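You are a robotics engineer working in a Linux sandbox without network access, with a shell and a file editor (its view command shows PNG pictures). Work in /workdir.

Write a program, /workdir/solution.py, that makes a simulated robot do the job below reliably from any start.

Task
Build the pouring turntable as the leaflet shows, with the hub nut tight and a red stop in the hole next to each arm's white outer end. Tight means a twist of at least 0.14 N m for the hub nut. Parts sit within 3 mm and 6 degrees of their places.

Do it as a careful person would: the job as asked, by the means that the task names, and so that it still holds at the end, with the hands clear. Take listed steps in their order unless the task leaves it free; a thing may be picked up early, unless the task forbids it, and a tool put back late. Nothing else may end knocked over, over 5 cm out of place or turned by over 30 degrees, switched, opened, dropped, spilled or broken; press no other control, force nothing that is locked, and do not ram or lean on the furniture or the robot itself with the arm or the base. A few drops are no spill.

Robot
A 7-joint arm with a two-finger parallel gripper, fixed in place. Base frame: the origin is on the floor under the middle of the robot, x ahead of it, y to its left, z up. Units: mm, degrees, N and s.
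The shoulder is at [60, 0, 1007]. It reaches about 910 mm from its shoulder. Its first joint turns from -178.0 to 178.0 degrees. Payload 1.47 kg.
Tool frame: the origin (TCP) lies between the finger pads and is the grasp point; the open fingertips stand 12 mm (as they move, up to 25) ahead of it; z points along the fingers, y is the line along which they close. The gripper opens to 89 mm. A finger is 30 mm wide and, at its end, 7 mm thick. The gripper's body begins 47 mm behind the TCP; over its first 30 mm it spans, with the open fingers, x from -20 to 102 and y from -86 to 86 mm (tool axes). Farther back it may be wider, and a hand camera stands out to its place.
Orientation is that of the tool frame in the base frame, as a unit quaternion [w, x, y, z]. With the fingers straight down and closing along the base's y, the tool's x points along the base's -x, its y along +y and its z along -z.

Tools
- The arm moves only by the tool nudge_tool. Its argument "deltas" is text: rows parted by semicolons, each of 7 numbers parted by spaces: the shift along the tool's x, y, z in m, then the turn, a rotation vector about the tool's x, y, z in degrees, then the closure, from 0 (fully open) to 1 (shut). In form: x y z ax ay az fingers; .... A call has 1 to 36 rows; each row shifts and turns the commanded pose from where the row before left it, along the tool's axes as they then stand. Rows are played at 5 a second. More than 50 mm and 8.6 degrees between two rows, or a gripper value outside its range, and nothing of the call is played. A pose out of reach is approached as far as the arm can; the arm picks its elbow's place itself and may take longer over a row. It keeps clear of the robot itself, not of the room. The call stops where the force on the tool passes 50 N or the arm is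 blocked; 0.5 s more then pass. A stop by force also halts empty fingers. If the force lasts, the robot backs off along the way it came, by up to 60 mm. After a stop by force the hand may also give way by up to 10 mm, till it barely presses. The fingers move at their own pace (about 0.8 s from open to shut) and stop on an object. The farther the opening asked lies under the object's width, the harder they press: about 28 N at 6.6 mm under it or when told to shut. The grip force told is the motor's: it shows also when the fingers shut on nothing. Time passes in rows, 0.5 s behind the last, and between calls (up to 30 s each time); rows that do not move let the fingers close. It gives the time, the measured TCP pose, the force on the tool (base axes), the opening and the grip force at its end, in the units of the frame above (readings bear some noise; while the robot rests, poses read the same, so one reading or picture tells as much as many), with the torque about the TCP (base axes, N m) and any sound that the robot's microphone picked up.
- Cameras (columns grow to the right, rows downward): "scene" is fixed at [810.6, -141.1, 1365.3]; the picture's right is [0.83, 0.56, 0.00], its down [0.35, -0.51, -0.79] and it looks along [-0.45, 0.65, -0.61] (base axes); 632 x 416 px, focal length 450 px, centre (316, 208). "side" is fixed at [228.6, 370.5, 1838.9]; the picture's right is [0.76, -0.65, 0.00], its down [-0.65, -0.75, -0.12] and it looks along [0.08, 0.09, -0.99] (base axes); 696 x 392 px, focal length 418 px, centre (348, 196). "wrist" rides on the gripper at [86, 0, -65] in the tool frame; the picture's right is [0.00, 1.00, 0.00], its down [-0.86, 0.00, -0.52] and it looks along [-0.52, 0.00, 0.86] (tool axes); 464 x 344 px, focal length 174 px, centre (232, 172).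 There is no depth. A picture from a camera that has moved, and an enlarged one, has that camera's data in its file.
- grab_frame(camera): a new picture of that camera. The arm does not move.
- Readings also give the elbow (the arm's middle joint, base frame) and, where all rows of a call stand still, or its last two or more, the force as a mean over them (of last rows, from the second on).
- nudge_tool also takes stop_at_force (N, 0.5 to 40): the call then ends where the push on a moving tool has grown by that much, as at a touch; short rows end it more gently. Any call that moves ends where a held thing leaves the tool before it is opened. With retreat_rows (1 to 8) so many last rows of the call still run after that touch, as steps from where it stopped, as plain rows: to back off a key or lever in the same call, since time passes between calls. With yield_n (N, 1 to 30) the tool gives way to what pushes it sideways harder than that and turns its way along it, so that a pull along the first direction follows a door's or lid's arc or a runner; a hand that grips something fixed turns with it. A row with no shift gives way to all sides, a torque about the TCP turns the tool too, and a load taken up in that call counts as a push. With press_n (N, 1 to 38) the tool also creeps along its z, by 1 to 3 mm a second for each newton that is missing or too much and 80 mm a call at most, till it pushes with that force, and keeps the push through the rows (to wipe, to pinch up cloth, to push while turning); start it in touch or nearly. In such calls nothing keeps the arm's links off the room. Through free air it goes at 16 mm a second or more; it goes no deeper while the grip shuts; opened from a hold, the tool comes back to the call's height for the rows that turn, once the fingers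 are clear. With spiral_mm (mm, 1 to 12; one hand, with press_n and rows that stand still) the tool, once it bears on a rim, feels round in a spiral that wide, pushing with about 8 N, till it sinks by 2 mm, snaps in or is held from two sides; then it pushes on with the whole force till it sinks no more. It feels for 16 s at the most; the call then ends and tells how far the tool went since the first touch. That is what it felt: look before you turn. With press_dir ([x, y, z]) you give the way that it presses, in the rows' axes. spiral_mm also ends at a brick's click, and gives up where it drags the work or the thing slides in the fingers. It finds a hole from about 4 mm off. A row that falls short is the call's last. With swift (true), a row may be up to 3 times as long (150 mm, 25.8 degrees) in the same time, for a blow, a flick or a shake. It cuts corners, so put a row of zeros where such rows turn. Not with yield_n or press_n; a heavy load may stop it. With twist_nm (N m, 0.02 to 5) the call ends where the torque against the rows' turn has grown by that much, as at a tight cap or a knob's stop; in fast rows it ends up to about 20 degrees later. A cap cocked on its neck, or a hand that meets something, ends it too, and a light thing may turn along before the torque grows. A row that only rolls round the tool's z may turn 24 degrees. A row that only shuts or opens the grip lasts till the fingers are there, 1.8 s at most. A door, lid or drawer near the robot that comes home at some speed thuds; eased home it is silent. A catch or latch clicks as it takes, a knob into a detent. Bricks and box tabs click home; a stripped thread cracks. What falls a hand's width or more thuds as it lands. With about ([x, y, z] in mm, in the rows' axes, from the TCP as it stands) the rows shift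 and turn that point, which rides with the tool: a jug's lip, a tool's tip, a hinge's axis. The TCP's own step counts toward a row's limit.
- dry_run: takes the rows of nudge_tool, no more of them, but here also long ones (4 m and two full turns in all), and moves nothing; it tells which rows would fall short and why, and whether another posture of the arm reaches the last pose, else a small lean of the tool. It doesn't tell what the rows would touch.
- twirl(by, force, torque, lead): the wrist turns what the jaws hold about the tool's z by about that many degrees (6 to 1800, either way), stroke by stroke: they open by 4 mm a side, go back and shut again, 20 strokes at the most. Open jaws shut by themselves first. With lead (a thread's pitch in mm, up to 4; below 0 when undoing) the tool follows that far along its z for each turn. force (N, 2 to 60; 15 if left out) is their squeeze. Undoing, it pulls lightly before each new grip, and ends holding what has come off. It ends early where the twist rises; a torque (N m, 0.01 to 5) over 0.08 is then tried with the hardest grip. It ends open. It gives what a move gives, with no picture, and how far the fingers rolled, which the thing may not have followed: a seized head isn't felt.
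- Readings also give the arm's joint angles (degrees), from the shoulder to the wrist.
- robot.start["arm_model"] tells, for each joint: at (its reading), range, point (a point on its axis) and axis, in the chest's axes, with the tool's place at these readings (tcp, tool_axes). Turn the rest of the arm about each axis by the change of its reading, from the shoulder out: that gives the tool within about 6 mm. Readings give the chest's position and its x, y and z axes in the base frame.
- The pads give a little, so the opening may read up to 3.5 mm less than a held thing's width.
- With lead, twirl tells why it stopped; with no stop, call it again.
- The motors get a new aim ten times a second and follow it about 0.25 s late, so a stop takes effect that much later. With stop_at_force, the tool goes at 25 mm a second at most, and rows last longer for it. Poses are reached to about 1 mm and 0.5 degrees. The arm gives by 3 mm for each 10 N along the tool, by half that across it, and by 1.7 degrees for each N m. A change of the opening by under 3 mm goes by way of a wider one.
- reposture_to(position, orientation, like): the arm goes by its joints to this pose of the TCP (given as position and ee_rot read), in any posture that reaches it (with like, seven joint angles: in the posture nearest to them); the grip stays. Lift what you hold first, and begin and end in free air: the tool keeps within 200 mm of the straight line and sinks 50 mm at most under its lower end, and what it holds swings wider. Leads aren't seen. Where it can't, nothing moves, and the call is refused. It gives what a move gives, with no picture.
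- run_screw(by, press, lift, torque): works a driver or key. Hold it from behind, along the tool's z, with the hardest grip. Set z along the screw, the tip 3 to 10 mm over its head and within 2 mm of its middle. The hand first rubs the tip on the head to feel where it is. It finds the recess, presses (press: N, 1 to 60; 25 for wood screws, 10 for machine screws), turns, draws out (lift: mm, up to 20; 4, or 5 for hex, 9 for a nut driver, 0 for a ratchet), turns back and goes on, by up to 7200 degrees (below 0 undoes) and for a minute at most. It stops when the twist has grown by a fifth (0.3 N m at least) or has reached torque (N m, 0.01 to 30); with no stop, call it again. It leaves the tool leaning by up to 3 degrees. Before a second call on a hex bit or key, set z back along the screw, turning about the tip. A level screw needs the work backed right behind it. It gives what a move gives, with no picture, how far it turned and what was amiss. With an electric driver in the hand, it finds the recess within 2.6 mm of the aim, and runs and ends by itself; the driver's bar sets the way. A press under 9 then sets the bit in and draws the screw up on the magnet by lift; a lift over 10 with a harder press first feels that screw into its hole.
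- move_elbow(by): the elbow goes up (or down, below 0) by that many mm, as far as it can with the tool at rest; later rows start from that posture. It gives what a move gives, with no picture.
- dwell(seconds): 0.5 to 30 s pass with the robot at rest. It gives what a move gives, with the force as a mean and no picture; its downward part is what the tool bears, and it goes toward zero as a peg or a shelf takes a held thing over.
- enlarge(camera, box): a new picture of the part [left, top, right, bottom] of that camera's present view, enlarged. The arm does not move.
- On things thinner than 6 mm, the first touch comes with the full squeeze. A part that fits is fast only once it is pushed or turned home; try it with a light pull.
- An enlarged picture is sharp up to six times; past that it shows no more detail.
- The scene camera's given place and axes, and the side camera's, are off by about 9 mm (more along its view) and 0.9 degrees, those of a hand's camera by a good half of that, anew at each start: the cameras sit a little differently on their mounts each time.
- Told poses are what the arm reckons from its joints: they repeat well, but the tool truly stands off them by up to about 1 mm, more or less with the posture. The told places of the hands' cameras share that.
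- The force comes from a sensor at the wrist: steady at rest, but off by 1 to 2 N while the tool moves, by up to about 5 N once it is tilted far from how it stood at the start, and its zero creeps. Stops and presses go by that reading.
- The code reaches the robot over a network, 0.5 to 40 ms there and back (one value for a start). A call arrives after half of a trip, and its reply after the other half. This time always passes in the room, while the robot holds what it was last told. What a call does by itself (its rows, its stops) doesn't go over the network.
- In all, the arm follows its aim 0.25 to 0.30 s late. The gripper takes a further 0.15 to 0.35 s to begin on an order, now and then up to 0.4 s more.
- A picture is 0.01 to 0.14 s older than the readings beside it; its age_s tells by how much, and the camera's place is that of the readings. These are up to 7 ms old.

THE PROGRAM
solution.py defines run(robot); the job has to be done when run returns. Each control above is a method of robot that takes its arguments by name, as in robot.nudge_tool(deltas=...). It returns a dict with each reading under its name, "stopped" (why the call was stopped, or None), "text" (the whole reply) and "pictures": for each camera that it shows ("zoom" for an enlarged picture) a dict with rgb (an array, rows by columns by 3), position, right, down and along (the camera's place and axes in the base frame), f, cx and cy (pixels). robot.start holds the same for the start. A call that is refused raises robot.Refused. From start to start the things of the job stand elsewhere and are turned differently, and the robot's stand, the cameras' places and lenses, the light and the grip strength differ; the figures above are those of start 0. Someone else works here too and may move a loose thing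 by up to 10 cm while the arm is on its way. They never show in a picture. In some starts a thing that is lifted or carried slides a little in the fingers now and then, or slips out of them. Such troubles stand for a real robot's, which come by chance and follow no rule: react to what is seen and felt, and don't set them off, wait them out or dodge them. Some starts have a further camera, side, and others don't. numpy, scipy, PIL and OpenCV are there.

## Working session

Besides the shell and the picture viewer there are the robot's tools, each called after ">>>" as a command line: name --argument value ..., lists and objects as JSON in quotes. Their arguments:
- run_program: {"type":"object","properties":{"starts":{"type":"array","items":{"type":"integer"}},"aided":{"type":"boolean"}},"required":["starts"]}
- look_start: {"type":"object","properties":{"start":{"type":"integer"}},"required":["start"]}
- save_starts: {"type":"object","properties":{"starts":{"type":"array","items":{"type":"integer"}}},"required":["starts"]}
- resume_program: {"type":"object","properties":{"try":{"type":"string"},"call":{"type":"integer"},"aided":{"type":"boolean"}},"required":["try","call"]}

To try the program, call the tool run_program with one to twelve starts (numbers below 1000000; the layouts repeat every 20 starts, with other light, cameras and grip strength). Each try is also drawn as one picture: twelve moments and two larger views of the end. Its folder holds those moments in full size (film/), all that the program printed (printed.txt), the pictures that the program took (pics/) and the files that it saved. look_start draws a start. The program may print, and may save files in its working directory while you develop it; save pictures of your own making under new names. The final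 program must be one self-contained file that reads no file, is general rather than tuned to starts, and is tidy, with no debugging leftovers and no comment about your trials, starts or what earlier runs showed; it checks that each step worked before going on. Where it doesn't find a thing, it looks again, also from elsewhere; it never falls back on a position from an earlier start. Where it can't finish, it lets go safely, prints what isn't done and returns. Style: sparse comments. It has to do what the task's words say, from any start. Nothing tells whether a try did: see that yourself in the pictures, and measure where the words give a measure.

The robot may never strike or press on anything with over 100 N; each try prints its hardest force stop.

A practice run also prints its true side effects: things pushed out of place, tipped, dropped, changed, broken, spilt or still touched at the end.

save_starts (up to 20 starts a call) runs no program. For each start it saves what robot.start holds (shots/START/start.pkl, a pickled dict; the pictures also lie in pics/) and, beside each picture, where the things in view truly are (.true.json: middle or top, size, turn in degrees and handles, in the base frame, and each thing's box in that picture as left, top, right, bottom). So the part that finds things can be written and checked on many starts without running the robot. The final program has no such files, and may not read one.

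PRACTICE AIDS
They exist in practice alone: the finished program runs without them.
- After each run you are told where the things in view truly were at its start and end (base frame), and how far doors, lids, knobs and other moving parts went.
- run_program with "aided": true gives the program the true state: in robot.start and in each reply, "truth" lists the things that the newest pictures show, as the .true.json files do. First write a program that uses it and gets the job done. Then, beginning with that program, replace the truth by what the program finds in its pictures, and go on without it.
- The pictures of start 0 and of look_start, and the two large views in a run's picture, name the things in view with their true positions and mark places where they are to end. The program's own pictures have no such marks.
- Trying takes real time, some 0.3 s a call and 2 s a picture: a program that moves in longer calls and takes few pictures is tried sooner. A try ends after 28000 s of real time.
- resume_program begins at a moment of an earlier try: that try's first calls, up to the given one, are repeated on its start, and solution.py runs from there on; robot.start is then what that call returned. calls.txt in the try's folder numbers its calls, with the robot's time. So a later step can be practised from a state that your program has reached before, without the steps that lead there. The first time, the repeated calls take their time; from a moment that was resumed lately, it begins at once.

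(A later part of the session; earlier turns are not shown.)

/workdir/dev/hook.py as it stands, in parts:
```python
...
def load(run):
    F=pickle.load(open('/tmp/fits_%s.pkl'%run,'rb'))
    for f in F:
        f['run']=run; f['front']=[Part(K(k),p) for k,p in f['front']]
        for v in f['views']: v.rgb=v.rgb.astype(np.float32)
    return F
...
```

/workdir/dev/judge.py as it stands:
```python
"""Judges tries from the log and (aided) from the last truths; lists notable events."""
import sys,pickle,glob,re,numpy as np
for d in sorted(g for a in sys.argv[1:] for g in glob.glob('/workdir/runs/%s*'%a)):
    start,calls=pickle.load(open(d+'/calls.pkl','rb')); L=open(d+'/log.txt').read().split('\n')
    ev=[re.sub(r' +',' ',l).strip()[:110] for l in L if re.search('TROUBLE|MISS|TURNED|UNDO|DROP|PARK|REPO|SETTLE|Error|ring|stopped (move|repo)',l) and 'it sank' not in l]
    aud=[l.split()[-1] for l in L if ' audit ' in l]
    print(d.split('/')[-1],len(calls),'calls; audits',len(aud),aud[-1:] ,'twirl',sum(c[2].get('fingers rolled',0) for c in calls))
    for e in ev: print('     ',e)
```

```bash
cd /workdir/dev; cat p5_scene.py spy.py; cat j.sh show.py
```

```text
# ---------------------------------------------------------------- the bench

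def find_base(view, height):
    """Places where the base's plate may be; it is known by the dark rim round it."""
    points = grid(Pose(view.pose.p * [1, 1, 0] + height * Z), (-600, -600), (600, 600), 2.0)
    uv = view.pixels(points)
    light = np.log(view.sample(uv).mean(2) + 10)
    score = np.minimum(ring_mean(light, 74, 81, 2), ring_mean(light, 96, 104, 2)) - ring_mean(light, 85, 91, 2)
    reach = np.hypot(*np.moveaxis(points - SHOULDER, -1, 0)[:2])
    return [points[s] for s in peaks(score * (view.margin(uv) > 15) * (reach > 300) * (reach < 850), 0.1, 50, 2)]


def find_board(view, base):
    """The board's frame; the camera's colour cast is taken from its grey."""
    origin = base - PLATE_HEIGHT * Z
    guess = best_turn(BOARD, Pose(origin), [view], bearing(base) - 90 + np.arange(-80, 80, 0.5))
    board = fit(BOARD, guess, [view], (0.1, 0.1, 0.1, 0.01, 0.01, 2), spans=(8, 4))[0]
    grey = view.sample(view.pixels(grid(board, BOARD_LOW + 30, BOARD_HIGH - 30, 15))).reshape(-1, 3) + 1
    view.camera.gain /= np.median(grey / grey.mean(1, keepdims=True), 0)
    return Pose(origin, rot(heading(board.R[:, 0]) * Z))


class Bench:
    """What is known of the board and of the parts that lie about or have been fitted."""
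    LOW, HIGH = np.array([-560.0, -250.0]), np.array([560.0, 185.0])

    def __init__(self, board):
        self.board, self.loose, self.clutter = board, [], board.p
        self.base = Seat(BASE, None, board + PLATE_HEIGHT * Z)
        self.base.filled = True
        self.cage = Seat(CAGE, self.base, Pose(0 * Z))
        self.platter = Seat(PLATTER, self.base, Pose(2 * BALL.radius * Z, rot(45 * Z)))
        arms = [Seat(BEAM, self.platter, Pose(83 * level(a) + 8 * Z, rot(a * Z))) for a in range(0, 360, 90)]
        self.seats = [self.base, self.cage, *(Seat(BALL, self.cage, Pose(ring)) for ring in CAGE.rings),
                      self.platter, Seat(NUT, self.platter, Pose(30.3 * Z)),
                      *arms, *(Seat(STOP, arm, Pose([40, 0, 2])) for arm in arms)]
        self.rim = block((*BOARD_LOW, -4), (*BOARD_HIGH, 0), 3, top=False)

    @property
    def plate(self):
        return self.base.pose

    @property
    def fitted(self):
        return [seat for seat in self.seats if seat.filled]

    @property
    def free(self):
        return [seat for seat in self.seats if not seat.filled]

    def known(self, kind):
        return [part for part in self.loose if part.kind is kind and part.share > kind.least_share]

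    def follow(self, root, pose):
        """Takes over where the cage or the platter is; the base may have slid under it."""
        self.base.offset += (pose.p - self.plate.p) * [1, 1, 0]
        root.offset = Pose(root.offset.p, rot(heading(pose.R[:, 0] @ self.plate.R) * Z))

    def ground(self, points, inset=0.0):
        """The height of the table, the board or the turntable's top under points."""
        q, radius = self.board.inv(points)[..., :2], norm((points - self.plate.p)[..., :2])
        flat = self.board.p[2] - BOARD_THICKNESS * ((q < BOARD_LOW + inset) | (q > BOARD_HIGH - inset)).any(-1)
        return np.where(radius < 92 - inset, self.platter.pose.p[2] + 8 if self.platter.filled else self.plate.p[2], flat)

    def lift(self, body):
        return (body[:, 2] - self.ground(body, 2)).min()

    def supports(self, view, point, rise):
        """Heights of what a thing may rest on that is seen towards point, rise above its foot."""
        levels = (self.board.p[2] - BOARD_THICKNESS, self.board.p[2], float(self.ground(self.plate.p)))
        near = circle(0 * Z, 14, 6)[:, :3]
        return [z for z in levels if z in self.ground(view.at_height(point, z + rise) + near)] or levels[1:2]

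    def overhead(self, point):
        """The fitted parts that can hide a thing at this point from above."""
        return [seat for seat in self.fitted if seat.root is self.platter and seat.pose.p[2] > point[2] + 8]

    def spot(self, kind, views, low, high):
        """Rough poses of what looks like this kind within a rectangle of the board's frame."""
        points = grid(self.board + kind.seen_at * Z, low, high, CELL)
        colours, known = colours_at(views, points)
        scores = kind.scores(colours)
        score = scores.max(0) * cv2.erode(known.astype(np.uint8), np.ones((9, 9), np.uint8))
        taken = [p.body for p in self.fitted if p.kind in (kind, PLATTER) and (p.kind is kind or kind is HOLDER)]
        taken = [views[0].at_height(body, points[0, 0, 2]) for body in taken + [self.plate(Z * np.c_[0:61:5])]]
        spots = []
        for y, x in peaks(score, kind.least_score, min(1.5 * kind.radius, 22 if kind is BEAM else 120) / CELL, 24):
            point = points[y, x]
            if min(np.hypot(*(body - point).T[:2]).min() for body in taken) > 7 - 7 * (kind in (CAGE, PLATTER)):
                if any(view.shows(point[None])[0] for view in views) and len(spots) < kind.count + 3:
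                    pose = Pose(point - kind.seen_at * Z, self.board.R @ rot(kind.turns[scores[:, y, x].argmax()] * Z))
                    spots.append((pose, score[y, x]))
                    taken.append(pose(kind.body))
        return spots

    def measure(self, kind, pose, views):
        """A spotted part, with its pose fitted to the pictures; it was spotted in the first."""
        def refined(guesses, slack, spans):
            fits = (fit(kind, guess, views, slack, spans=spans, front=self.overhead(guess(kind.middle))) for guess in guesses)
            return sorted(fits, key=lambda f: 0.3 * (abs(self.lift(f[0](kind.body))) > 3.5) - f[1])

        seen, guesses = pose(kind.seen_at * Z), []
        slack = np.array(kind.slack) * (1 if len(views) > 1 else [1, 1, 0.03, 0.1, 0.1, 1])
        for z in self.supports(views[0], seen, kind.seen_at):
            guesses += kind.guesses(Pose(views[0].at_height(seen, z + kind.seen_at) - kind.seen_at * Z, pose.R), views)
        guesses = [pose for pose, _ in refined(guesses, slack, (5, 2.5))[:4]]
        pose, share = refined(guesses, slack, (2.5, 1.5, 0.8, 0.5))[0]
        lift, middle = self.lift(pose(kind.body)), pose(kind.middle)
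        if abs(lift) < 3.5:
            pose += views[0].at_height(middle, middle[2] - lift) - middle
        return Part(kind, pose, share)

    def scan(self, tiles, others=(), centre=None, half=0.0):
        """Renews the loose parts, all or those round a centre, from tiles of one view and other views."""
        low, high = self.LOW, self.HIGH
        board, share = fit(BOARD, self.board, [*tiles, *others], (0.5, 0.5, 0.01, 0.001, 0.001, 0.3), spans=(3, 1.5))
        if share > 0.5:
            self.board = board
        if centre is not None:
            middle = self.board.inv(centre)[:2]
            low, high = np.maximum(low, middle - half - 30), np.minimum(high, middle + half + 30)
        for kind in KINDS:
            found = []
            for group, rest in ((tiles, others), (others, tiles)):
                wanted = group and any(seat.kind is kind for seat in self.free) or kind is HOLDER and group is tiles
                for pose, score in self.spot(kind, group, low, high) if wanted else ():
                    if all(norm((p.middle - pose.p)[:2]) > 12 for p in found):
                        tile = max(group, key=lambda view: view.margin(view.pixels(pose.p)) / view.f)
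                        part = self.measure(kind, pose, [tile, *rest])
                        twin = any(p.kind is kind and norm(p.middle - part.middle) < 12 for p in found + self.fitted)
                        if not twin and (part.share > kind.least_share or score > 0.8 and group is tiles):
                            found.append(part)
            kept = [p for p in self.loose if p.kind is not kind or (
                centre is not None and abs(self.board.inv(p.middle)[:2] - middle).max() > half - kind.radius / 2
                and all(norm(p.middle - q.middle) > 15 for q in found))]
            self.loose = kept + found
        if centre is None:
            points = grid(self.board, BOARD_LOW, BOARD_HIGH, 2)
            points = points[ring_mean(hue_mask(colours_at(tiles, points)[0], 0, 999, 0.16, 2), 0, 12, 2) > 0.12]
            self.clutter = points[cKDTree(self.obstacles()[:, :2]).query(points[:, :2])[0] > 20]

    def obstacles(self, but=None):
        return np.vstack([self.board(self.rim)] + [p.body for p in self.loose + self.fitted if p is not but])

    def parkings(self, part):
        """Poses at a free, flat place in easy reach in which a part can be set down and gripped anew."""
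        kind = part.kind
        places = grid(self.board, BOARD_LOW + 50, BOARD_HIGH - 50, 10).reshape(-1, 3)
        room = cKDTree(np.vstack([self.obstacles(but=part), self.clutter])[:, :2]).query(places[:, :2])[0]
        room = np.minimum(room, norm((places - self.plate.p)[:, :2]) - 140)
        cost = abs(norm((places - SHOULDER)[:, :2]) - 540) + norm(places - part.middle) / 3
        place = places[np.argmin(cost - 30 * room.clip(None, max(kind.radius + 5, 55)))]
        aside = bearing(place) + np.copysign(90, wrap(bearing(place) - bearing(self.plate.p)))
        turns = [rot(aside * Z) @ rot(tilt * Y) if tilt else rot(bearing(place) * Z) for tilt in kind.rests]
        poses = [Pose(place - (R @ kind.middle) * [1, 1, 0] - (kind.body @ R[2]).min() * Z, R) for R in turns]
        return [part.pose] if kind.radius > room.max() else poses

    def hemmed_in(self, part):
        """Whether a loose part could hardly be gripped once the platter is on."""
        if part.kind not in (NUT, BEAM, STOP) or norm((part.body - self.plate.p)[:, :2]).min() > 135:
            return False
        self.platter.filled = True
        cost = min(plan_grasp(self, part, pose)[0] for pose in self.parkings(part))
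        self.platter.filled = False
        note("  hemmed", part.kind.name, cost)
        return cost > 1.5

    def clearance(self, tools, points, width, opening):
        """The least gaps round hands that shut from opening to width: to points, the ground and the leaflet."""
        boxes, gaps = hand_boxes(opening), np.full(len(tools.p), 8.0)
        boxes[:2, 0, 1], boxes[0, 1, 2] = width / 2, fingertip(width)
        for (low, high), spare in zip(boxes, (0, 0, 1, 2, 3, 5, 6, 8, 10)):
            corners = tools(np.array(list(product(*zip([low[0], -high[1], low[2]], high)))))
            q = self.board.inv(corners)
            room = np.minimum(corners[..., 2] - self.ground(corners), 170 + 0.3 * q[..., 2] - q[..., 1])
            gaps = np.minimum(gaps, room.min(1) - spare)
            free = gaps > 0
            if not free.any():
                break
            near = (points > corners[free].min((0, 1)) - spare - 8) & (points < corners[free].max((0, 1)) + spare + 8)
            if near.all(1).any():
                q = tools[free].inv(points[near.all(1)])
                q[..., 1] = abs(q[..., 1])
                gaps[free] = np.minimum(gaps[free], norm(np.maximum(low - q, q - high).clip(0)).min(1) - spare)
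        return gaps


# ---------------------------------------------------------------- choosing a grasp

BACK = 40.0


def pose_cost(tools):
    tilt, hard = between(tools.axis, -Z), strain(tools)
    cost = 0.15 * (tilt / 30) ** 2 + 1.5 * hard ** 2 + 0.05 * (wrap(heading(tools.R[..., 0]) - bearing(tools.p)) / 90) ** 2
    return np.where((tilt < 62) & (hard < 1), cost, np.inf)


def with_gaps(bench, tools, costs, points, width, opening, bound):
    """The costs of poses with those of their tight gaps added; infinite from the bound on."""
    total, worth = np.full(len(costs), np.inf), costs < bound
    if worth.any():
        gaps = bench.clearance(tools[worth], points, width, opening)
        total[worth] = costs[worth] + np.where(gaps > 0.3, np.exp((1 - gaps.clip(0)) / 1.1), np.inf)
    return total


def seatings(kind, seat):
    """The poses in which a part may be let go at its seat, and their costs."""
    poses = seat @ kind.turned_by(kind.seat_rolls)
    rises = np.repeat(kind.rises, len(poses.p))
    return poses[np.tile(np.arange(len(poses.p)), len(kind.rises))] + rises[:, None] * Z, 0.1 * rises


def best_seating(bench, kind, grasp, seat):
    poses, costs = seatings(kind, seat)
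    tools = poses @ grasp
    costs = with_gaps(bench, tools, costs + pose_cost(tools), bench.obstacles(), kind.width, kind.width + RELEASE, np.inf)
    return poses[costs.argmin()] if costs.min() < np.inf else None


def unseen(bench, part, tools):
    """For each tool pose, whether the turntable would hide the part from the approaching camera."""
    cover = [seat.body for seat in bench.overhead(part.middle) if norm(part.middle - bench.plate.p) < 230]
    if not cover:
        return False
    sight = unit((tools @ Pose(-BACK * Z) @ CAMERA).p - part.middle)
    points = part.middle + np.arange(15, 90, 6)[:, None] * sight[..., None, :]
    return (cKDTree(np.vstack(cover)).query(points, distance_upper_bound=7)[0] < 7).any(-1)


def plan_grasp(bench, part, seat, axial=False):
    """The cheapest (cost, grasp, opening) that takes the part from where it is to the seat."""
    kind, points, best = part.kind, bench.obstacles(but=part), (np.inf, None, None)
    rolls = np.array(kind.rolls, float)
    if kind.round and between(part.pose.axis, Z) < 8:
        rolls += heading(bench.board.R[:, 0]) - heading(part.pose.R[:, 0])
    (holds, hold_costs), turns, (poses, rise_costs) = kind.holds, kind.turned_by(rolls), seatings(kind, seat)
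    if axial:
        hold_costs = hold_costs + np.where((between(holds.axis, -Z) < 1) & (norm(holds.p[:, :2]) < 1), 0, np.inf)
    if len(kind.seat_rolls) < len(kind.rolls):
        holds, hold_costs = turns[:, None] @ holds, np.tile(hold_costs, len(rolls))
        holds, turns = Pose(holds.p.reshape(-1, 3), holds.R.reshape(-1, 3, 3)), kind.turned_by([0])
    grasps, places = turns @ holds[:, None], poses @ holds[:, None]
    picks = part.pose @ grasps
    pick_costs, place_costs = pose_cost(picks) + hold_costs[:, None], pose_cost(places) + rise_costs
    pick_costs += 1.5 * unseen(bench, part, picks)
    least = pick_costs.min(1) + place_costs.min(1)
    points = points[(norm(points - part.middle) < 230) | (norm(points - seat.p) < 230)]
    around = np.vstack([points, part.pose(kind.body[norm(kind.body[:, :2]) > 19 if kind in (CAGE, PLATTER) else []])])
    for k in np.argsort(least):
        if least[k] + 0.02 >= best[0]:
            break
        placing = None
        for play, extra in ((13, 0), (7, 0.25), (4, 1.0)):
            costs = with_gaps(bench, picks[k], pick_costs[k] + extra, around, kind.width, kind.width + play,
                              best[0] - place_costs[k].min())
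            if costs.min() < np.inf and placing is None:
                placing = with_gaps(bench, places[k], place_costs[k], points, kind.width, kind.width + RELEASE,
                                    best[0] - pick_costs[k].min()).min()
            if placing is not None and costs.min() + placing < best[0]:
                best = (costs.min() + placing, grasps[k, costs.argmin()], kind.width + play)
    return best




# ================================================================ DEV ONLY
import pickle as _pk, time as _t, traceback as _tb, os as _os
np.set_printoptions(precision=1, suppress=True, linewidth=250)
_spy = None
_NAME={'ball cage':'cage','steel ball':'ball','turntable platter':'platter','turntable arm':'arm','canvas stop':'stop'}
def _err(kind, pose, yaw=False):
    T=[t for t in (_spy.truth or []) if _NAME.get(t['name'])==kind.name]
    if not T: return ''
    mid=pose({'stop':17,'platter':15,'cage':8}.get(kind.name,kind.middle[2])*Z)
    t=min(T,key=lambda t:norm(mid-t['centre']))
    if yaw: return 'yaw_err %.1f'%wrap(heading(pose.R[:,0])-t['yaw'],60 if kind is CAGE else 90)
    return 'e%.0f'%norm(mid-t['centre'])+(' t%d/%d'%(between(pose.axis,Z),t['tilt']) if t['tilt'] or between(pose.axis,Z)>4 else '')
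def _fmt(a):
    if isinstance(a,float) or isinstance(a,np.floating): return '%.2f'%a
    if isinstance(a,View): return '<pic %d>'%a.number
    if isinstance(a,Bench): return ' '.join('%s:%d(%s)'%(p.kind.name[:4],100*p.share,_err(p.kind,p.pose) or 't%d z%.0f'%(between(p.pose.axis,Z),p.pose.p[2]-a.board.p[2])) for p in a.loose if p.kind is not HOLDER and not getattr(p,'told',0) and not setattr(p,'told',1))
    if isinstance(a,tuple): return str(np.array(a))
    return str(a)
def note(*a):
    line='%3d %4.0f '%(len(_spy.calls),_spy.clock)+' '.join(_fmt(x) for x in a)
    if _spy.log: 
        with open(_spy.log,'a') as f: print(line,file=f)
    else: print(line)
_vi=View.__init__
def _vinit(s,c,p): _vi(s,c,p); s.number=len(_spy.calls) if _spy else 0
View.__init__=_vinit
class Spy:
    def __init__(s, robot, log='log.txt', past=None, start=None):
        s.r=robot; s.start=start or robot.start; s.Refused=robot.Refused; s.calls=[]; s.truth=s.start.get('truth'); s.clock=0; s.log=log; s.past=past or []
    def __getattr__(s, name):
        def call(**kw):
            if len(s.calls)<len(s.past):
                n,k,rep=s.past[len(s.calls)]
                if n!=name: raise RuntimeError('replay differs at %d: %s / %s'%(len(s.calls)+1,n,name))
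            else: rep=getattr(s.r,name)(**kw)
            s.calls.append((name,kw,rep)); s.truth=rep.get('truth',s.truth) if rep.get('pictures') else s.truth; s.clock=rep.get('clock',s.clock)
            if rep.get('stopped') and 'stop_at_force' not in kw: note('  stopped',name,rep['stopped'])
            return rep
        return call
def _load(run, n=None):
    from PIL import Image
    start,calls=_pk.load(open('/workdir/runs/%s/calls.pkl'%run,'rb'))
    import glob
    files=iter(sorted((f for f in glob.glob('/workdir/runs/%s/pics/*.png'%run) if '/000_' not in f),key=lambda f:int(f.split('/')[-1].split('_')[0])))
    for k,(name,kw,rep) in enumerate(calls[:n]):
        for c,p in rep.get('pictures',{}).items(): p['rgb']=np.array(Image.open(next(files)).convert('RGB'))
    return start,calls[:n]
_run=run
RESUME=None
def run(robot):
    global _spy
    _spy=Spy(robot)
    if RESUME:
        start,past=_load(*RESUME); _spy=Spy(robot,past=past,start=start)
    try: _run(_spy); print(_verdict())
    except Exception: note(_tb.format_exc()); print(_tb.format_exc()[-600:])
    for name,kw,rep in _spy.calls:
        for p in rep.get('pictures',{}).values(): p.pop('rgb',None)
    _pk.dump((_spy.start,_spy.calls),open('calls.pkl','wb'))

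def _verdict():
    T=[rep['truth'] for n,kw,rep in _spy.calls if rep.get('pictures') and 'truth' in rep][-2:]
    return ''
#!/bin/sh
python3 judge.py "$@" | grep -v " ring " | awk '{k=$0; sub(/^ *[0-9]+ [0-9]+ /,"",k); if(k==p){n++} else {if(n)print "        x"n+1; n=0; print}; p=k}' | cut -c1-120
import sys,glob,pickle,numpy as np,cv2
from PIL import Image
def pics(run):
    start,calls=pickle.load(open('/workdir/runs/%s/calls.pkl'%run,'rb'))
    files=iter(sorted((f for f in glob.glob('/workdir/runs/%s/pics/*.png'%run) if '/000_' not in f),key=lambda f:int(f.split('/')[-1].split('_')[0])))
    return {k+1:next(files) for k,(n,kw,rep) in enumerate(calls) for c in rep.get('pictures',{})}
if __name__=='__main__':
    P=pics(sys.argv[1]); ims=[]
    for n in sys.argv[2:]:
        if ':' in n: P=pics(n.split(':')[0]); n=n.split(':')[1]
        n=str(max(k for k in P if k<=int(n)))
        im=np.array(Image.open(P[int(n)]).convert('RGB')); im=(255*(im/255)**0.75).astype(np.uint8)
        im=cv2.resize(im,(464,344)); cv2.putText(im,n,(4,18),0,0.6,(255,255,0),2); ims.append(im)
    w=3 if len(ims)!=4 else 2
    while len(ims)%w: ims.append(0*ims[0])
    Image.fromarray(np.vstack([np.hstack(ims[i:i+w]) for i in range(0,len(ims),w)])).save('/tmp/m.png')
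```

```bash
cd /workdir/dev; awk '$1>=185 && $1<=305' ../runs/015_start19/log.txt | cut -c1-200
```

```text
185  262 lower [-0.2 -0.4 -0.8] [-0.3 -0.8 -1.7] 
188  265 track platter 0.95 [ 0.1 -0.5 -0.5] -0.37 yaw_err -0.2 <pic 188>
192  269 inspect hub :70(t2 z0) stop:82(e1 t17/0) [411.7 318.3 741.2]
192  269 plan hub nut 0.09 43 [ 0.   0.  18.7] 0.00 [403.4  -4.6  34.2 -48.3]
194  273 pregrasp hub nut 0.85 [-0.3  0.3 -1.1] [3.  1.3 0.3] <pic 194>
197  278 gripped 28.90 [ 0.5 -0.1 -0.1]
199  282   stopped nudge_tool stopped in row 9: the held thing left the tool; the commanded pose is now the measured one
199  282 TROUBLE a move was cut short: stopped in row 9: the held thing left the tool; the commanded pose is now the measured one
206  284 survey hub :82(t7 z1) hub :45(t89 z4) arm:97(e2) arm:95(e2) arm:93(e2) arm:94(e2) stop:87(e2) stop:83(e1) stop:81(e2 t4/0) stop:86(e2)
208  288 AGAIN 0.83 [-0.  -0.1 -0. ] <pic 208>
212  301 track platter 0.87 [ 0.4 -0.   0.2] -0.13 yaw_err -0.3 <pic 210>
212  301 audit xxxxxxxxx.........
213  304 elbow [ 68.3  19.2 -23.9 102.3  19.3  63.7  69.3]
216  308 elbow [ 74.7  -4.8 -16.  138.1  -8.8  33.1  21.3]
218  309 inspect hub :57(t10 z2) [432.5 358.9 741.2]
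218  309 plan hub nut 0.20 43 [-10.    0.   18.7] 0.00 [430.4 -17.8  32.9  95.1]
219  311 elbow [ 72.9  -8.3 -29.2 140.7  -7.   33.1   5. ]
221  315 pregrasp hub nut 0.37 [ 2.5 -1.6  0.1] [-2.3 -2.1 -4.8] <pic 221>
221  315 TROUBLE the hub nut has moved
222  316 elbow [ 72.4  21.5 -26.6 120.7  -0.5  36.6  83. ]
225  320 elbow [ 56.5  -9.1 -50.9 138.7 -18.4  34.8  28.6]
227  321 inspect  [562.6 -84.6 741.2]
227  321 TROUBLE the hub nut is no longer there
228  323 elbow [ 37.  -12.5 -46.6 141.7 -16.   34.6  11.8]
232  328 inspect hub :73(t178 z18) [434.6 358.1 741.2]
232  328 TROUBLE there is no grasp on the hub nut
233  330 elbow [ 60.2  -7.4 -16.7 140.7  -3.6  32.5   2.4]
237  333 inspect hub :58(t9 z1) [433.  358.9 741.2]
237  333 plan hub nut 0.19 43 [-5.   0.  18.7] 0.00 [432.1 -15.8  33.5  95.5]
238  335 elbow [ 64.4  -7.7 -20.6 140.8  -4.8  32.6   3.3]
240  339 pregrasp hub nut 0.29 [ 1.6 -1.9 -0.6] [-2.1 -0.3 -6.8] <pic 240>
240  339 TROUBLE the hub nut has moved
241  340 elbow [ 65.1  20.7 -19.  120.2  -3.8  37.7  87.1]
248  343 survey hub :82(t7 z1) arm:97(e2) arm:93(e2) arm:87(e2) arm:97(e2) stop:87(e2) stop:83(e1 t4/0) stop:83(e1) stop:79(e2)
251  349 elbow [ 70.4 -27.5 -29.3 152.7 -14.9  43.9  -8.1]
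253  350 inspect hub :76(t178 z18) stop:92(e2) stop:80(e1) stop:88(e2) [260.6 359.9 741.2]
257  356 inspect hub :81(t15 z-3) stop:89(e1) [394.9 494.4 741.2]
261  360 inspect  [408.8 183.  741.2]
262  362 elbow [ 46.3 -34.4 -18.8 158.3 -14.7  47.8  11.6]
265  365 elbow [ 41.   -9.8 -20.4 141.9 -12.3  35.   24.9]
267  366 inspect  [550.7  41.8 741.2]
268  367 elbow [ 34.2 -13.6 -29.5 144.5 -11.4  35.6   8.4]
271  370 elbow [ 47.   22.  -20.7 111.    6.8  26.2   7.1]
273  372 inspect  [699.6 190.7 741.2]
274  373 elbow [ 34.5  19.5 -18.6 113.4  12.2  26.7  -8.2]
278  377 inspect hub :74(t179 z18) [550.5 339.2 741.2]
282  382 inspect stop:93(e1) [238.4 650.5 741.2]
286  385 inspect  [ 89.9 799.7 741.2]
290  389 inspect arm:92(e1) arm:87(e1) [-60.1 651.4 741.2]
294  393 inspect arm:84(e2) arm:97(e2) arm:97(e3) stop:87(e2) [ 81.5 510.6 741.2]
298  398 inspect hub :75(t177 z18) [434.9 358.6 741.2]
298  398 TROUBLE there is no grasp on the hub nut
305  401 survey hub :78(t7 z1) arm:90(e2) arm:86(e2) arm:92(e2) arm:95(e2) stop:83(e1) stop:90(e2) stop:85(e1) stop:83(e2)
```

```bash
cd /workdir/dev; python3 show.py 015_start19 196 207 212 214 216 220 224 226 231
```

```text
(no output)
```

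View /tmp/m.png

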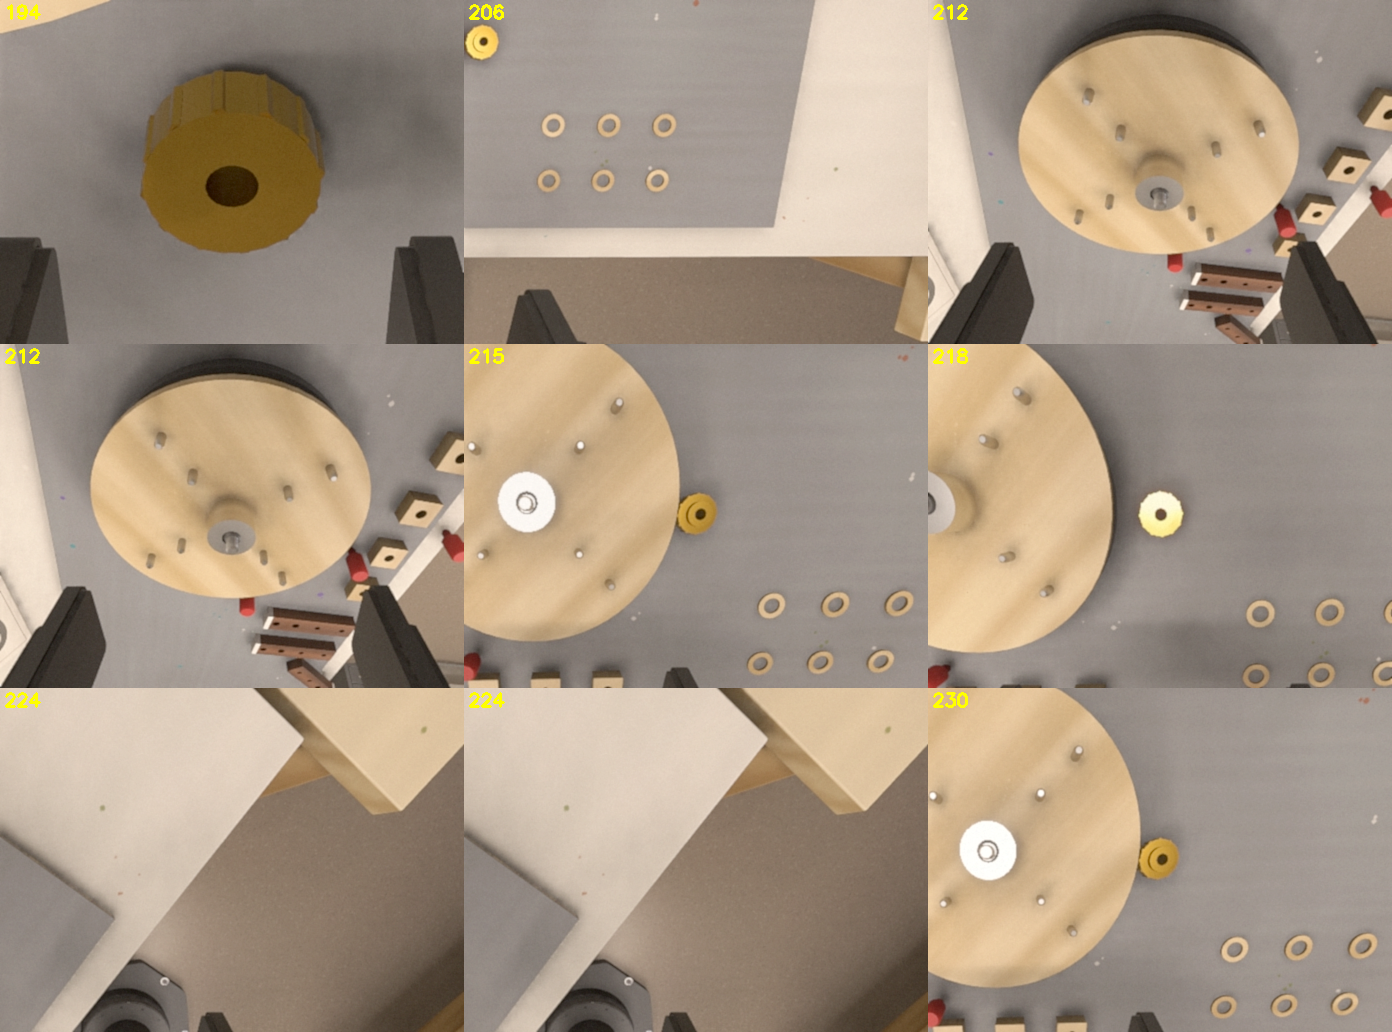

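```bash
cd /workdir/dev; awk '$1>=268 && $1<=292' ../runs/015_start5/log.txt | cut -c1-200; cat cl.py; python3 cl.py 015_start5 276 281 | cut -c1-260; grep -h "left the tool" ../runs/01[3-5]_*/log.txt | grep stopped\ nudge | cut -c1-70
```

```text
269  541 elbow [ 77.3  34.5  11.1  95.   -0.9  21.4 -10.7]
271  542 inspect arm:89(e3) [-22.8 738.5 742. ]
271  542 plan arm 1.10 37 [-10.   -0.   24.9] 8.00 [ 624.9   -7.2   56.8 -109.5]
273  547 pregrasp arm 0.90 [-0.3 -0.5 -0.3] [-0.6  0.3 -0. ] <pic 273>
276  552 gripped 24.30 [-0.4  0.   0.1]
278  555 elbow [  95.5   62.2    9.5   51.4  -15.6   61.6 -106.8]
279  557   stopped nudge_tool stopped in row 7: the held thing left the tool; the commanded pose is now the measured one
279  557 TROUBLE a move was cut short: stopped in row 7: the held thing left the tool; the commanded pose is now the measured one
286  563 survey stop:85(e11) stop:82(e2) stop:86(e2) stop:92(e4 t42/0)
288  566 AGAIN 0.62 [-0.4  0.5  0. ] <pic 288>
289  571 elbow [ 78.1  11.  -15.3 107.5   4.5  40.9  -2.8]
import sys,pickle,numpy as np,re
np.set_printoptions(precision=1,suppress=True,linewidth=200)
start,calls=pickle.load(open('/workdir/runs/%s/calls.pkl'%sys.argv[1],'rb'))
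a,b=int(sys.argv[2]),int(sys.argv[3])
for k,(n,kw,rep) in list(enumerate(calls,1))[a-1:b]:
    if 'position' not in rep: continue
    D=np.array([[float(v) for v in r.split()] for r in kw['deltas'].split(';')]) if 'deltas' in kw else np.zeros((0,7))
    extra=[l for l in rep['text'].split('\n') if not re.match(r'(clock|position|ee_rot|contact_force|mean force|ft_torque|opening|finger_force|joint angles|elbow|chest|joints allow)',l)]
    print(k,rep['clock'],n[:5],len(D),D[:,:3].sum(0)*1000,D[:,3:6].sum(0),{k:v for k,v in kw.items() if k not in('deltas','press_dir')},rep['position'],'F',rep['contact_force'],rep['opening'],[round(j) for j in rep['joint angles']],' '.join(extra)[:260])
276 552.3 nudge 2 [0. 0. 0.] [0. 0. 0.] {} [-47.8, 720.5, 772.4] F [-0.4, 0.0, 0.1] 24.3 [90, 66, 22, 51, -29, 61, -102] 
277 553.7 nudge 4 [ -3.1   1.4 -24.8] [0. 0. 0.] {} [-48.4, 720.8, 797.4] F [-0.2, -0.4, -0.4] 24.3 [90, 64, 23, 51, -29, 64, -102] 
278 554.7 move_ 0 [0. 0. 0.] [0. 0. 0.] {'by': 200} [-48.3, 720.8, 797.4] F [-0.3, -0.3, -0.3] 24.3 [96, 62, 10, 51, -16, 62, -107] out of reach, approached as far as the arm can: row 1
279 556.7 nudge 21 [-360.1    1.6   -3.4] [ 19.7  -4.2 122.8] {} [35.6, 681.6, 871.2] F [-1.1, 0.1, 0.2] 0.0 [91, 46, 5, 67, -12, 65, -89] heard: thud stopped in row 7: the held thing left the tool; the commanded pose is now the measured one
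280 562.6 nudge 21 [-182.9   80.5 -238.8] [-13.4  24.2 140.9] {} [263.3, 503.0, 1102.2] F [-0.3, -0.6, -0.2] 88.8 [80, -2, -8, 103, -10, 61, 30] 
285  533   stopped nudge_tool stopped in row 12: the held thing left t
294  551   stopped nudge_tool stopped in row 11: the held thing left t
324  634   stopped nudge_tool stopped in row 8: the held thing left th
234  474   stopped nudge_tool stopped in row 1: the held thing left th
 33   39   stopped nudge_tool stopped in row 1: the held thing left th
255  499   stopped nudge_tool stopped in row 1: the held thing left th
199  282   stopped nudge_tool stopped in row 9: the held thing left th
279  557   stopped nudge_tool stopped in row 7: the held thing left th
```

```bash
cd /workdir/dev; python3 show.py 015_start5 271 274 281 282 283 284
```

```text
(no output)
```

View /tmp/m.png

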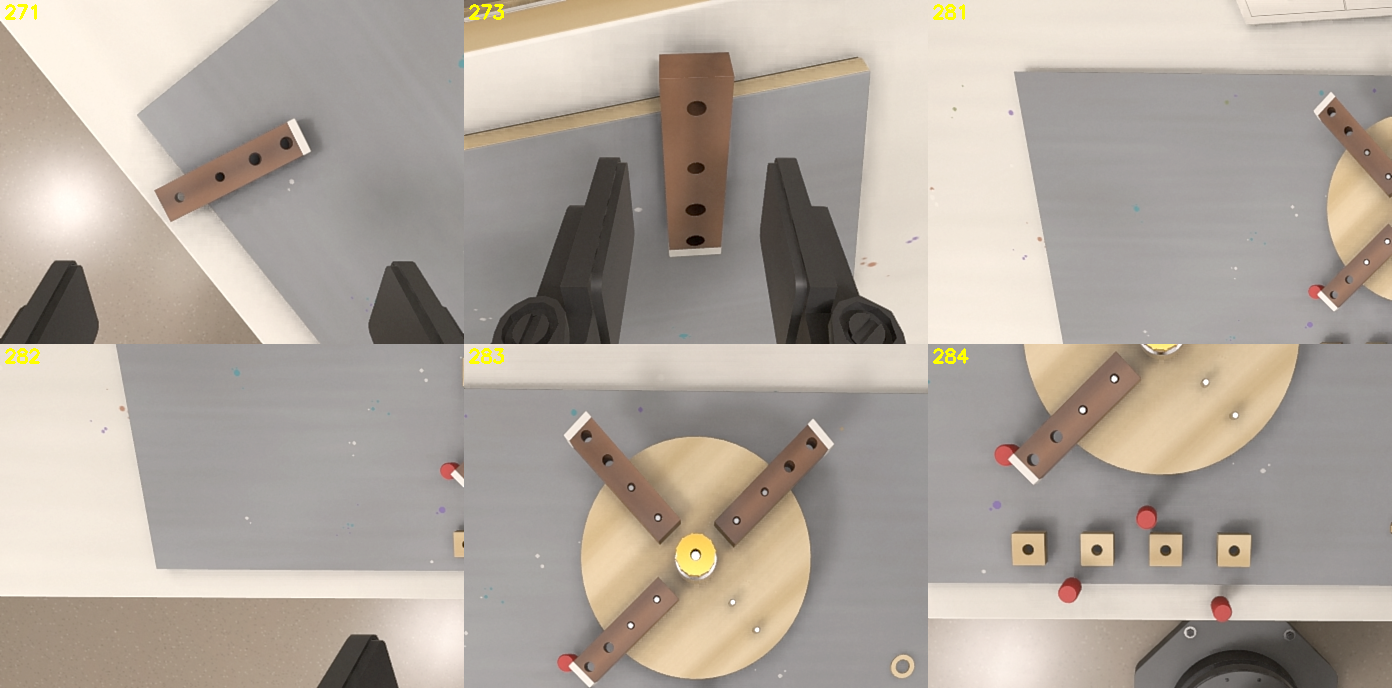

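```bash
cd /workdir/dev; ls ../runs/015_start5 ../runs/015_start5/film | head -40; python3 - <<'E'
import pickle,numpy as np
np.set_printoptions(precision=0,suppress=True,linewidth=200)
start,calls=pickle.load(open('/workdir/runs/015_start5/calls.pkl','rb'))
T=start['truth']
b=[t for t in T if 'base' in t['name']][0]
c=np.array(b['centre'] if 'centre' in b else b['top'])
u=np.array([1,-1,0])/2**.5; v=np.array([1,1,0])/2**.5
for t in T:
    p=np.array(t.get('centre',t.get('top')))
    print(t['name'],p,round((p-c)@u),round((p-c)@v),t.get('yaw'))
for p in ([-47.8,720.5,0],[35.6,681.6,0],[-121,624,0]): print((p-c)@u,(p-c)@v)
E
```

```text
../runs/015_start5:
calls.pkl
calls.txt
film
film.png
log.txt
pics
printed.txt
solution.py

../runs/015_start5/film:
00_0s.png
01_29s.png
02_56s.png
03_92s.png
04_117s.png
05_147s.png
06_184s.png
07_238s.png
08_406s.png
09_571s.png
10_704s.png
11_866s.pngTraceback (most recent call last):
  File "<stdin>", line 5, in <module>
IndexError: list index out of range
```

```bash
cd /workdir/dev; ls ../runs | tr '\n' ' '; echo; for f in ../runs/0*/log.txt; do awk -v f=$(basename $(dirname $f)) '/ plan /{k=$4; if(k=="hub")k="nut"} / gripped /{g=$2} /stopped nudge_tool.*left the tool/{print f,k,"call",$1,"dt",$2-g,$8; w=1} /slipped/{print f,k,"call",$1,"dt",$2-g,$0} w&&/ survey /{print "      ",substr($0,1,170); w=0}' $f; done
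```

```text
002_start0 003_start0 004_start0 005_start13 005_start6 005_start8 006_start0 006_start1 006_start11 006_start12 006_start15 006_start16 006_start18 006_start19 006_start2 006_start3 006_start7 006_start9 007_start0 008_start2 008_start8 009_start2 010_start1 010_start16 010_start2 010_start8 011_start1 011_start16 011_start2 011_start8 012_start1 012_start16 012_start2 012_start8 013_start0 013_start10 013_start3 013_start4 013_start5 013_start6 013_start7 013_start9 014_start0 014_start11 014_start12 014_start13 014_start18 014_start3 014_start6 014_start9 015_start0 015_start14 015_start15 015_start17 015_start18 015_start19 015_start5 015_start9 
013_start10 arm call 285 dt 4 12:
       297  542 survey arm:97(e3) stop:87(e2) stop:88(e3) stop:74(e12 t37/0) stop:89(e2)
014_start12 arm call 294 dt 4 11:
       301  553 survey arm:96(e2) stop:86(e2) stop:85(e2) stop:84(e2) stop:84(e2 t46/51)
014_start6 arm call 324 dt 4 8:
       331  636 survey arm:95(e3) stop:85(e2) stop:84(e1 t4/0) stop:82(e2) stop:81(e2)
014_start9 arm call 234 dt 2 1:
       241  477 survey arm:94(e1) arm:99(e2) arm:97(e2) stop:97(e2) stop:94(e2) stop:84(e2) stop:97(e2 t88/90)
015_start15 cage call 33 dt 3 1:
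        41   43 survey cage:88(e2) ball:81(e2) ball:92(e2) ball:91(e2) ball:89(e2) ball:77(e2) ball:87(e6) ball:41(e210) ball:45(e137) plat:97(e1) hub :98(t21 z3) arm:96(e1) arm
015_start15 arm call 255 dt 2 1:
       262  502 survey arm:95(e2) arm:97(e1) arm:97(e1) arm:49(e7 t0/11) stop:91(e1) stop:88(e1) stop:84(e1) stop:88(e2 t47/51)
015_start19 nut call 199 dt 4 9:
       206  284 survey hub :82(t7 z1) hub :45(t89 z4) arm:97(e2) arm:95(e2) arm:93(e2) arm:94(e2) stop:87(e2) stop:83(e1) stop:81(e2 t4/0) stop:86(e2)
015_start5 arm call 279 dt 5 7:
       286  563 survey stop:85(e11) stop:82(e2) stop:86(e2) stop:92(e4 t42/0)
```

```bash
cd /workdir/dev; awk '$1>=50 && $1<=110' ../runs/015_start17/log.txt | cut -c1-170; echo; awk '$1>=195 && $1<=215' ../runs/015_start15/log.txt | cut -c1-170
```

```text
 50   62 inspect ball:70(e2) ball:53(e9) ball:61(e3) [476.3 103.  741.8]
 50   62 plan ball 0.62 32 [ 0.  0. 19.] 0.00 [353.6   0.   27.2 -21.2]
 51   65 elbow [ 19.9 -25.   -6.1 153.8  -3.9  41.7   2.5]
 53   66 pregrasp ball 0.90 [ 0.3  0.4 -0. ] [-0.  0.  0.] <pic 53>
 56   70 TROUBLE the fingers met something by the ball
 60   76 inspect ball:61(e2) [540.  516.5 741.8]
 60   76 plan ball 0.97 32 [-9.  0. 19.] 0.00 [ 628.9    0.    65.1 -137.8]
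 62   82 pregrasp ball 0.99 [-0.6  0.1 -0. ] [ 0. -0.  0.] <pic 62>
 65   87 gripped 18.80 [-0.1  0.1  0.3]
 67   89 elbow [  34.3   64.1   28.3   51.2  -26.8   69.5 -127.9]
 69   94 inhand ball 0.57 [-2.7  0.1  2.3] [ 0. -0.  0.] <pic 69>
 70   94 track cage 0.78 [-0.4 -0.  -0.4] -0.10 yaw_err 0.2 <pic 70>
 72   97 lower [-0.1 -0.3  0.1] [ 0.2 -0.1 -0.1] 
 75  100 track cage 0.76 [-0.1 -0.1 -0.6] 0.06 yaw_err -0.8 <pic 75>
 79  104 inspect ball:49(e6) stop:100(e4) [494.3 392.1 741.8]
 79  104 plan ball 0.56 32 [ 0.  0. 19.] 0.00 [507.9   0.   43.5  -2.8]
 81  107 pregrasp ball 0.85 [ 4.7  0.4 -0. ] [ 0. -0.  0.] <pic 81>
 84  112 gripped 18.80 [0.  0.  0.5]
 87  115 inhand ball 0.95 [-1.5  0.1  0.4] [ 0. -0.  0.] <pic 87>
 88  115 track cage 0.63 [ 0.3  0.4 -0.5] 0.09 yaw_err -0.7 <pic 88>
 90  118 lower [0.1 0.5 0.2] [ 0.1 -0.1 -0.1] 
 93  121 track cage 0.58 [ 0.1 -0.2 -0.5] -0.02 yaw_err -0.7 <pic 93>
 97  126 inspect ball:81(e3) ball:57(e4) ball:56(e2) hub :86(t1 z0) stop:84(e2) [450.7 215.2 741.8]
 97  126 plan ball 0.56 32 [ 0.  0. 19.] 0.00 [374.7   0.   30.5   3.7]
 99  129 pregrasp ball 0.95 [-2.4 -0.5 -0. ] [0. 0. 0.] <pic 99>
102  134 gripped 18.80 [0.2 0.1 0.2]
105  138 inhand ball 0.73 [-1.6  0.1 -1.8] [ 0. -0.  0.] <pic 105>
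106  138 track cage 0.63 [-0.1 -0.4 -0.4] -0.03 yaw_err -0.7 <pic 106>
108  141 lower [-0.3  0.3  0.3] [ 0.1 -0.3  0.1] 

195  252 pregrasp platter 0.97 [ 0.4 -0.  -0. ] [-0.1  0.   0.1] <pic 195>
198  257 gripped 30.70 [-0.9 -0.8  0.5]
201  261 inhand platter 0.91 [-0.6  0.1  0.6] [ 2.  -0.1 -6.3] <pic 201>
203  262 inhand platter 0.90 [-0. -0.  0.] [-0.   0.  -0.1] <pic 203>
205  266 lower [-0.1 -0.2 28.7] [-0.3 -0.8 -1.9] stopped in row 10: the force o
205  266 MISS
208  269 inhand platter 0.91 [ 0. -0. -0.] [ 0. -0. -0.] <pic 208>
210  274 lower [ 0.  -0.4 -0.2] [-0.9 -1.6  0.7] 
213  278 track platter 0.92 [ 0.5 -0.1 -0.1] 0.09 yaw_err -0.3 <pic 213>
214  279 elbow [ 27.5  34.   21.9  94.3   8.9  46.5 -73.4]
```

```bash
cd /workdir/dev; grep -n "met something" -B3 ../runs/015_start17/log.txt | cut -c1-150; python3 cl.py 015_start17 54 56 | cut -c1-330;  python3 cl.py 015_start15 203 206 | cut -c1-330; python3 show.py 015_start17 48 50 53
```

```text
17- 50   62 plan ball 0.62 32 [ 0.  0. 19.] 0.00 [353.6   0.   27.2 -21.2]
18- 51   65 elbow [ 19.9 -25.   -6.1 153.8  -3.9  41.7   2.5]
19- 53   66 pregrasp ball 0.90 [ 0.3  0.4 -0. ] [-0.  0.  0.] <pic 53>
20: 56   70 TROUBLE the fingers met something by the ball
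--
57-135  173 plan ball 0.62 32 [ 0.  0. 19.] 0.00 [353.7   0.   27.2 -21.2]
58-136  175 elbow [ 34.8 -26.7 -21.2 153.6 -14.2  42.6  10.9]
59-138  177 pregrasp ball 0.93 [ 0.2  0.6 -0. ] [-0.  0.  0.] <pic 138>
60:141  181 TROUBLE the fingers met something by the ball
--
63-146  186 plan ball 0.62 32 [ 0.  0. 19.] 0.00 [353.6   0.   27.2 -21.2]
64-147  188 elbow [ 19.8 -24.9  -6.  153.8  -3.7  41.5   3. ]
65-149  190 pregrasp ball 0.90 [ 0.1  0.3 -0. ] [-0.  0.  0.] <pic 149>
66:152  194 TROUBLE the fingers met something by the ball
54 67.5 nudge 2 [ 0.7 -0.4 11.1] [ 0.1  0.1 -0.2] {} [478.0, 103.6, 788.0] F [0.1, 0.1, 0.1] 31.6 [24, 11, -9, 137, 3, 32, -23] 
55 69.6 nudge 9 [-0.1  0.1 29.6] [ 0.1  0.1 -0.2] {'stop_at_force': 5} [477.6, 103.5, 764.9] F [-0.4, 0.1, 0.5] 31.6 [22, 15, -8, 137, 5, 28, -26] stopped in row 8: the force on the tool changed by as much as was asked; the commanded pose now lies on the row's line, as far along as the tool got
56 70.5 nudge 2 [  0.4   0.1 -33.5] [-0.4 -0.2  0.3] {} [478.1, 103.2, 798.6] F [0.1, -0.1, -0.1] 31.6 [23, 10, -9, 137, 3, 34, -23] 
204 263.3 nudge 3 [-3.1 -0.3 10.3] [-0.  -0.1  0.3] {} [460.6, 487.8, 866.8] F [-0.3, -0.6, -1.7] 29.6 [28, 34, 21, 94, 10, 48, -74] 
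205 265.9 nudge 19 [-16.8  -0.1  44.3] [ 0.1 -0.1 -0.2] {'stop_at_force': 9} [460.4, 486.9, 850.2] F [-0.3, -0.8, -1.9] 29.6 [28, 35, 21, 95, 10, 45, -74] stopped in row 10: the force on the tool changed by as much as was asked; the commanded pose now lies on the row's line, as far along as the tool got
206 267.4 nudge 5 [  4.1  -0.1 -11.3] [0. 0. 0.] {} [461.0, 487.7, 862.9] F [-0.3, -0.6, -1.9] 29.6 [28, 34, 22, 94, 10, 47, -74] 
```

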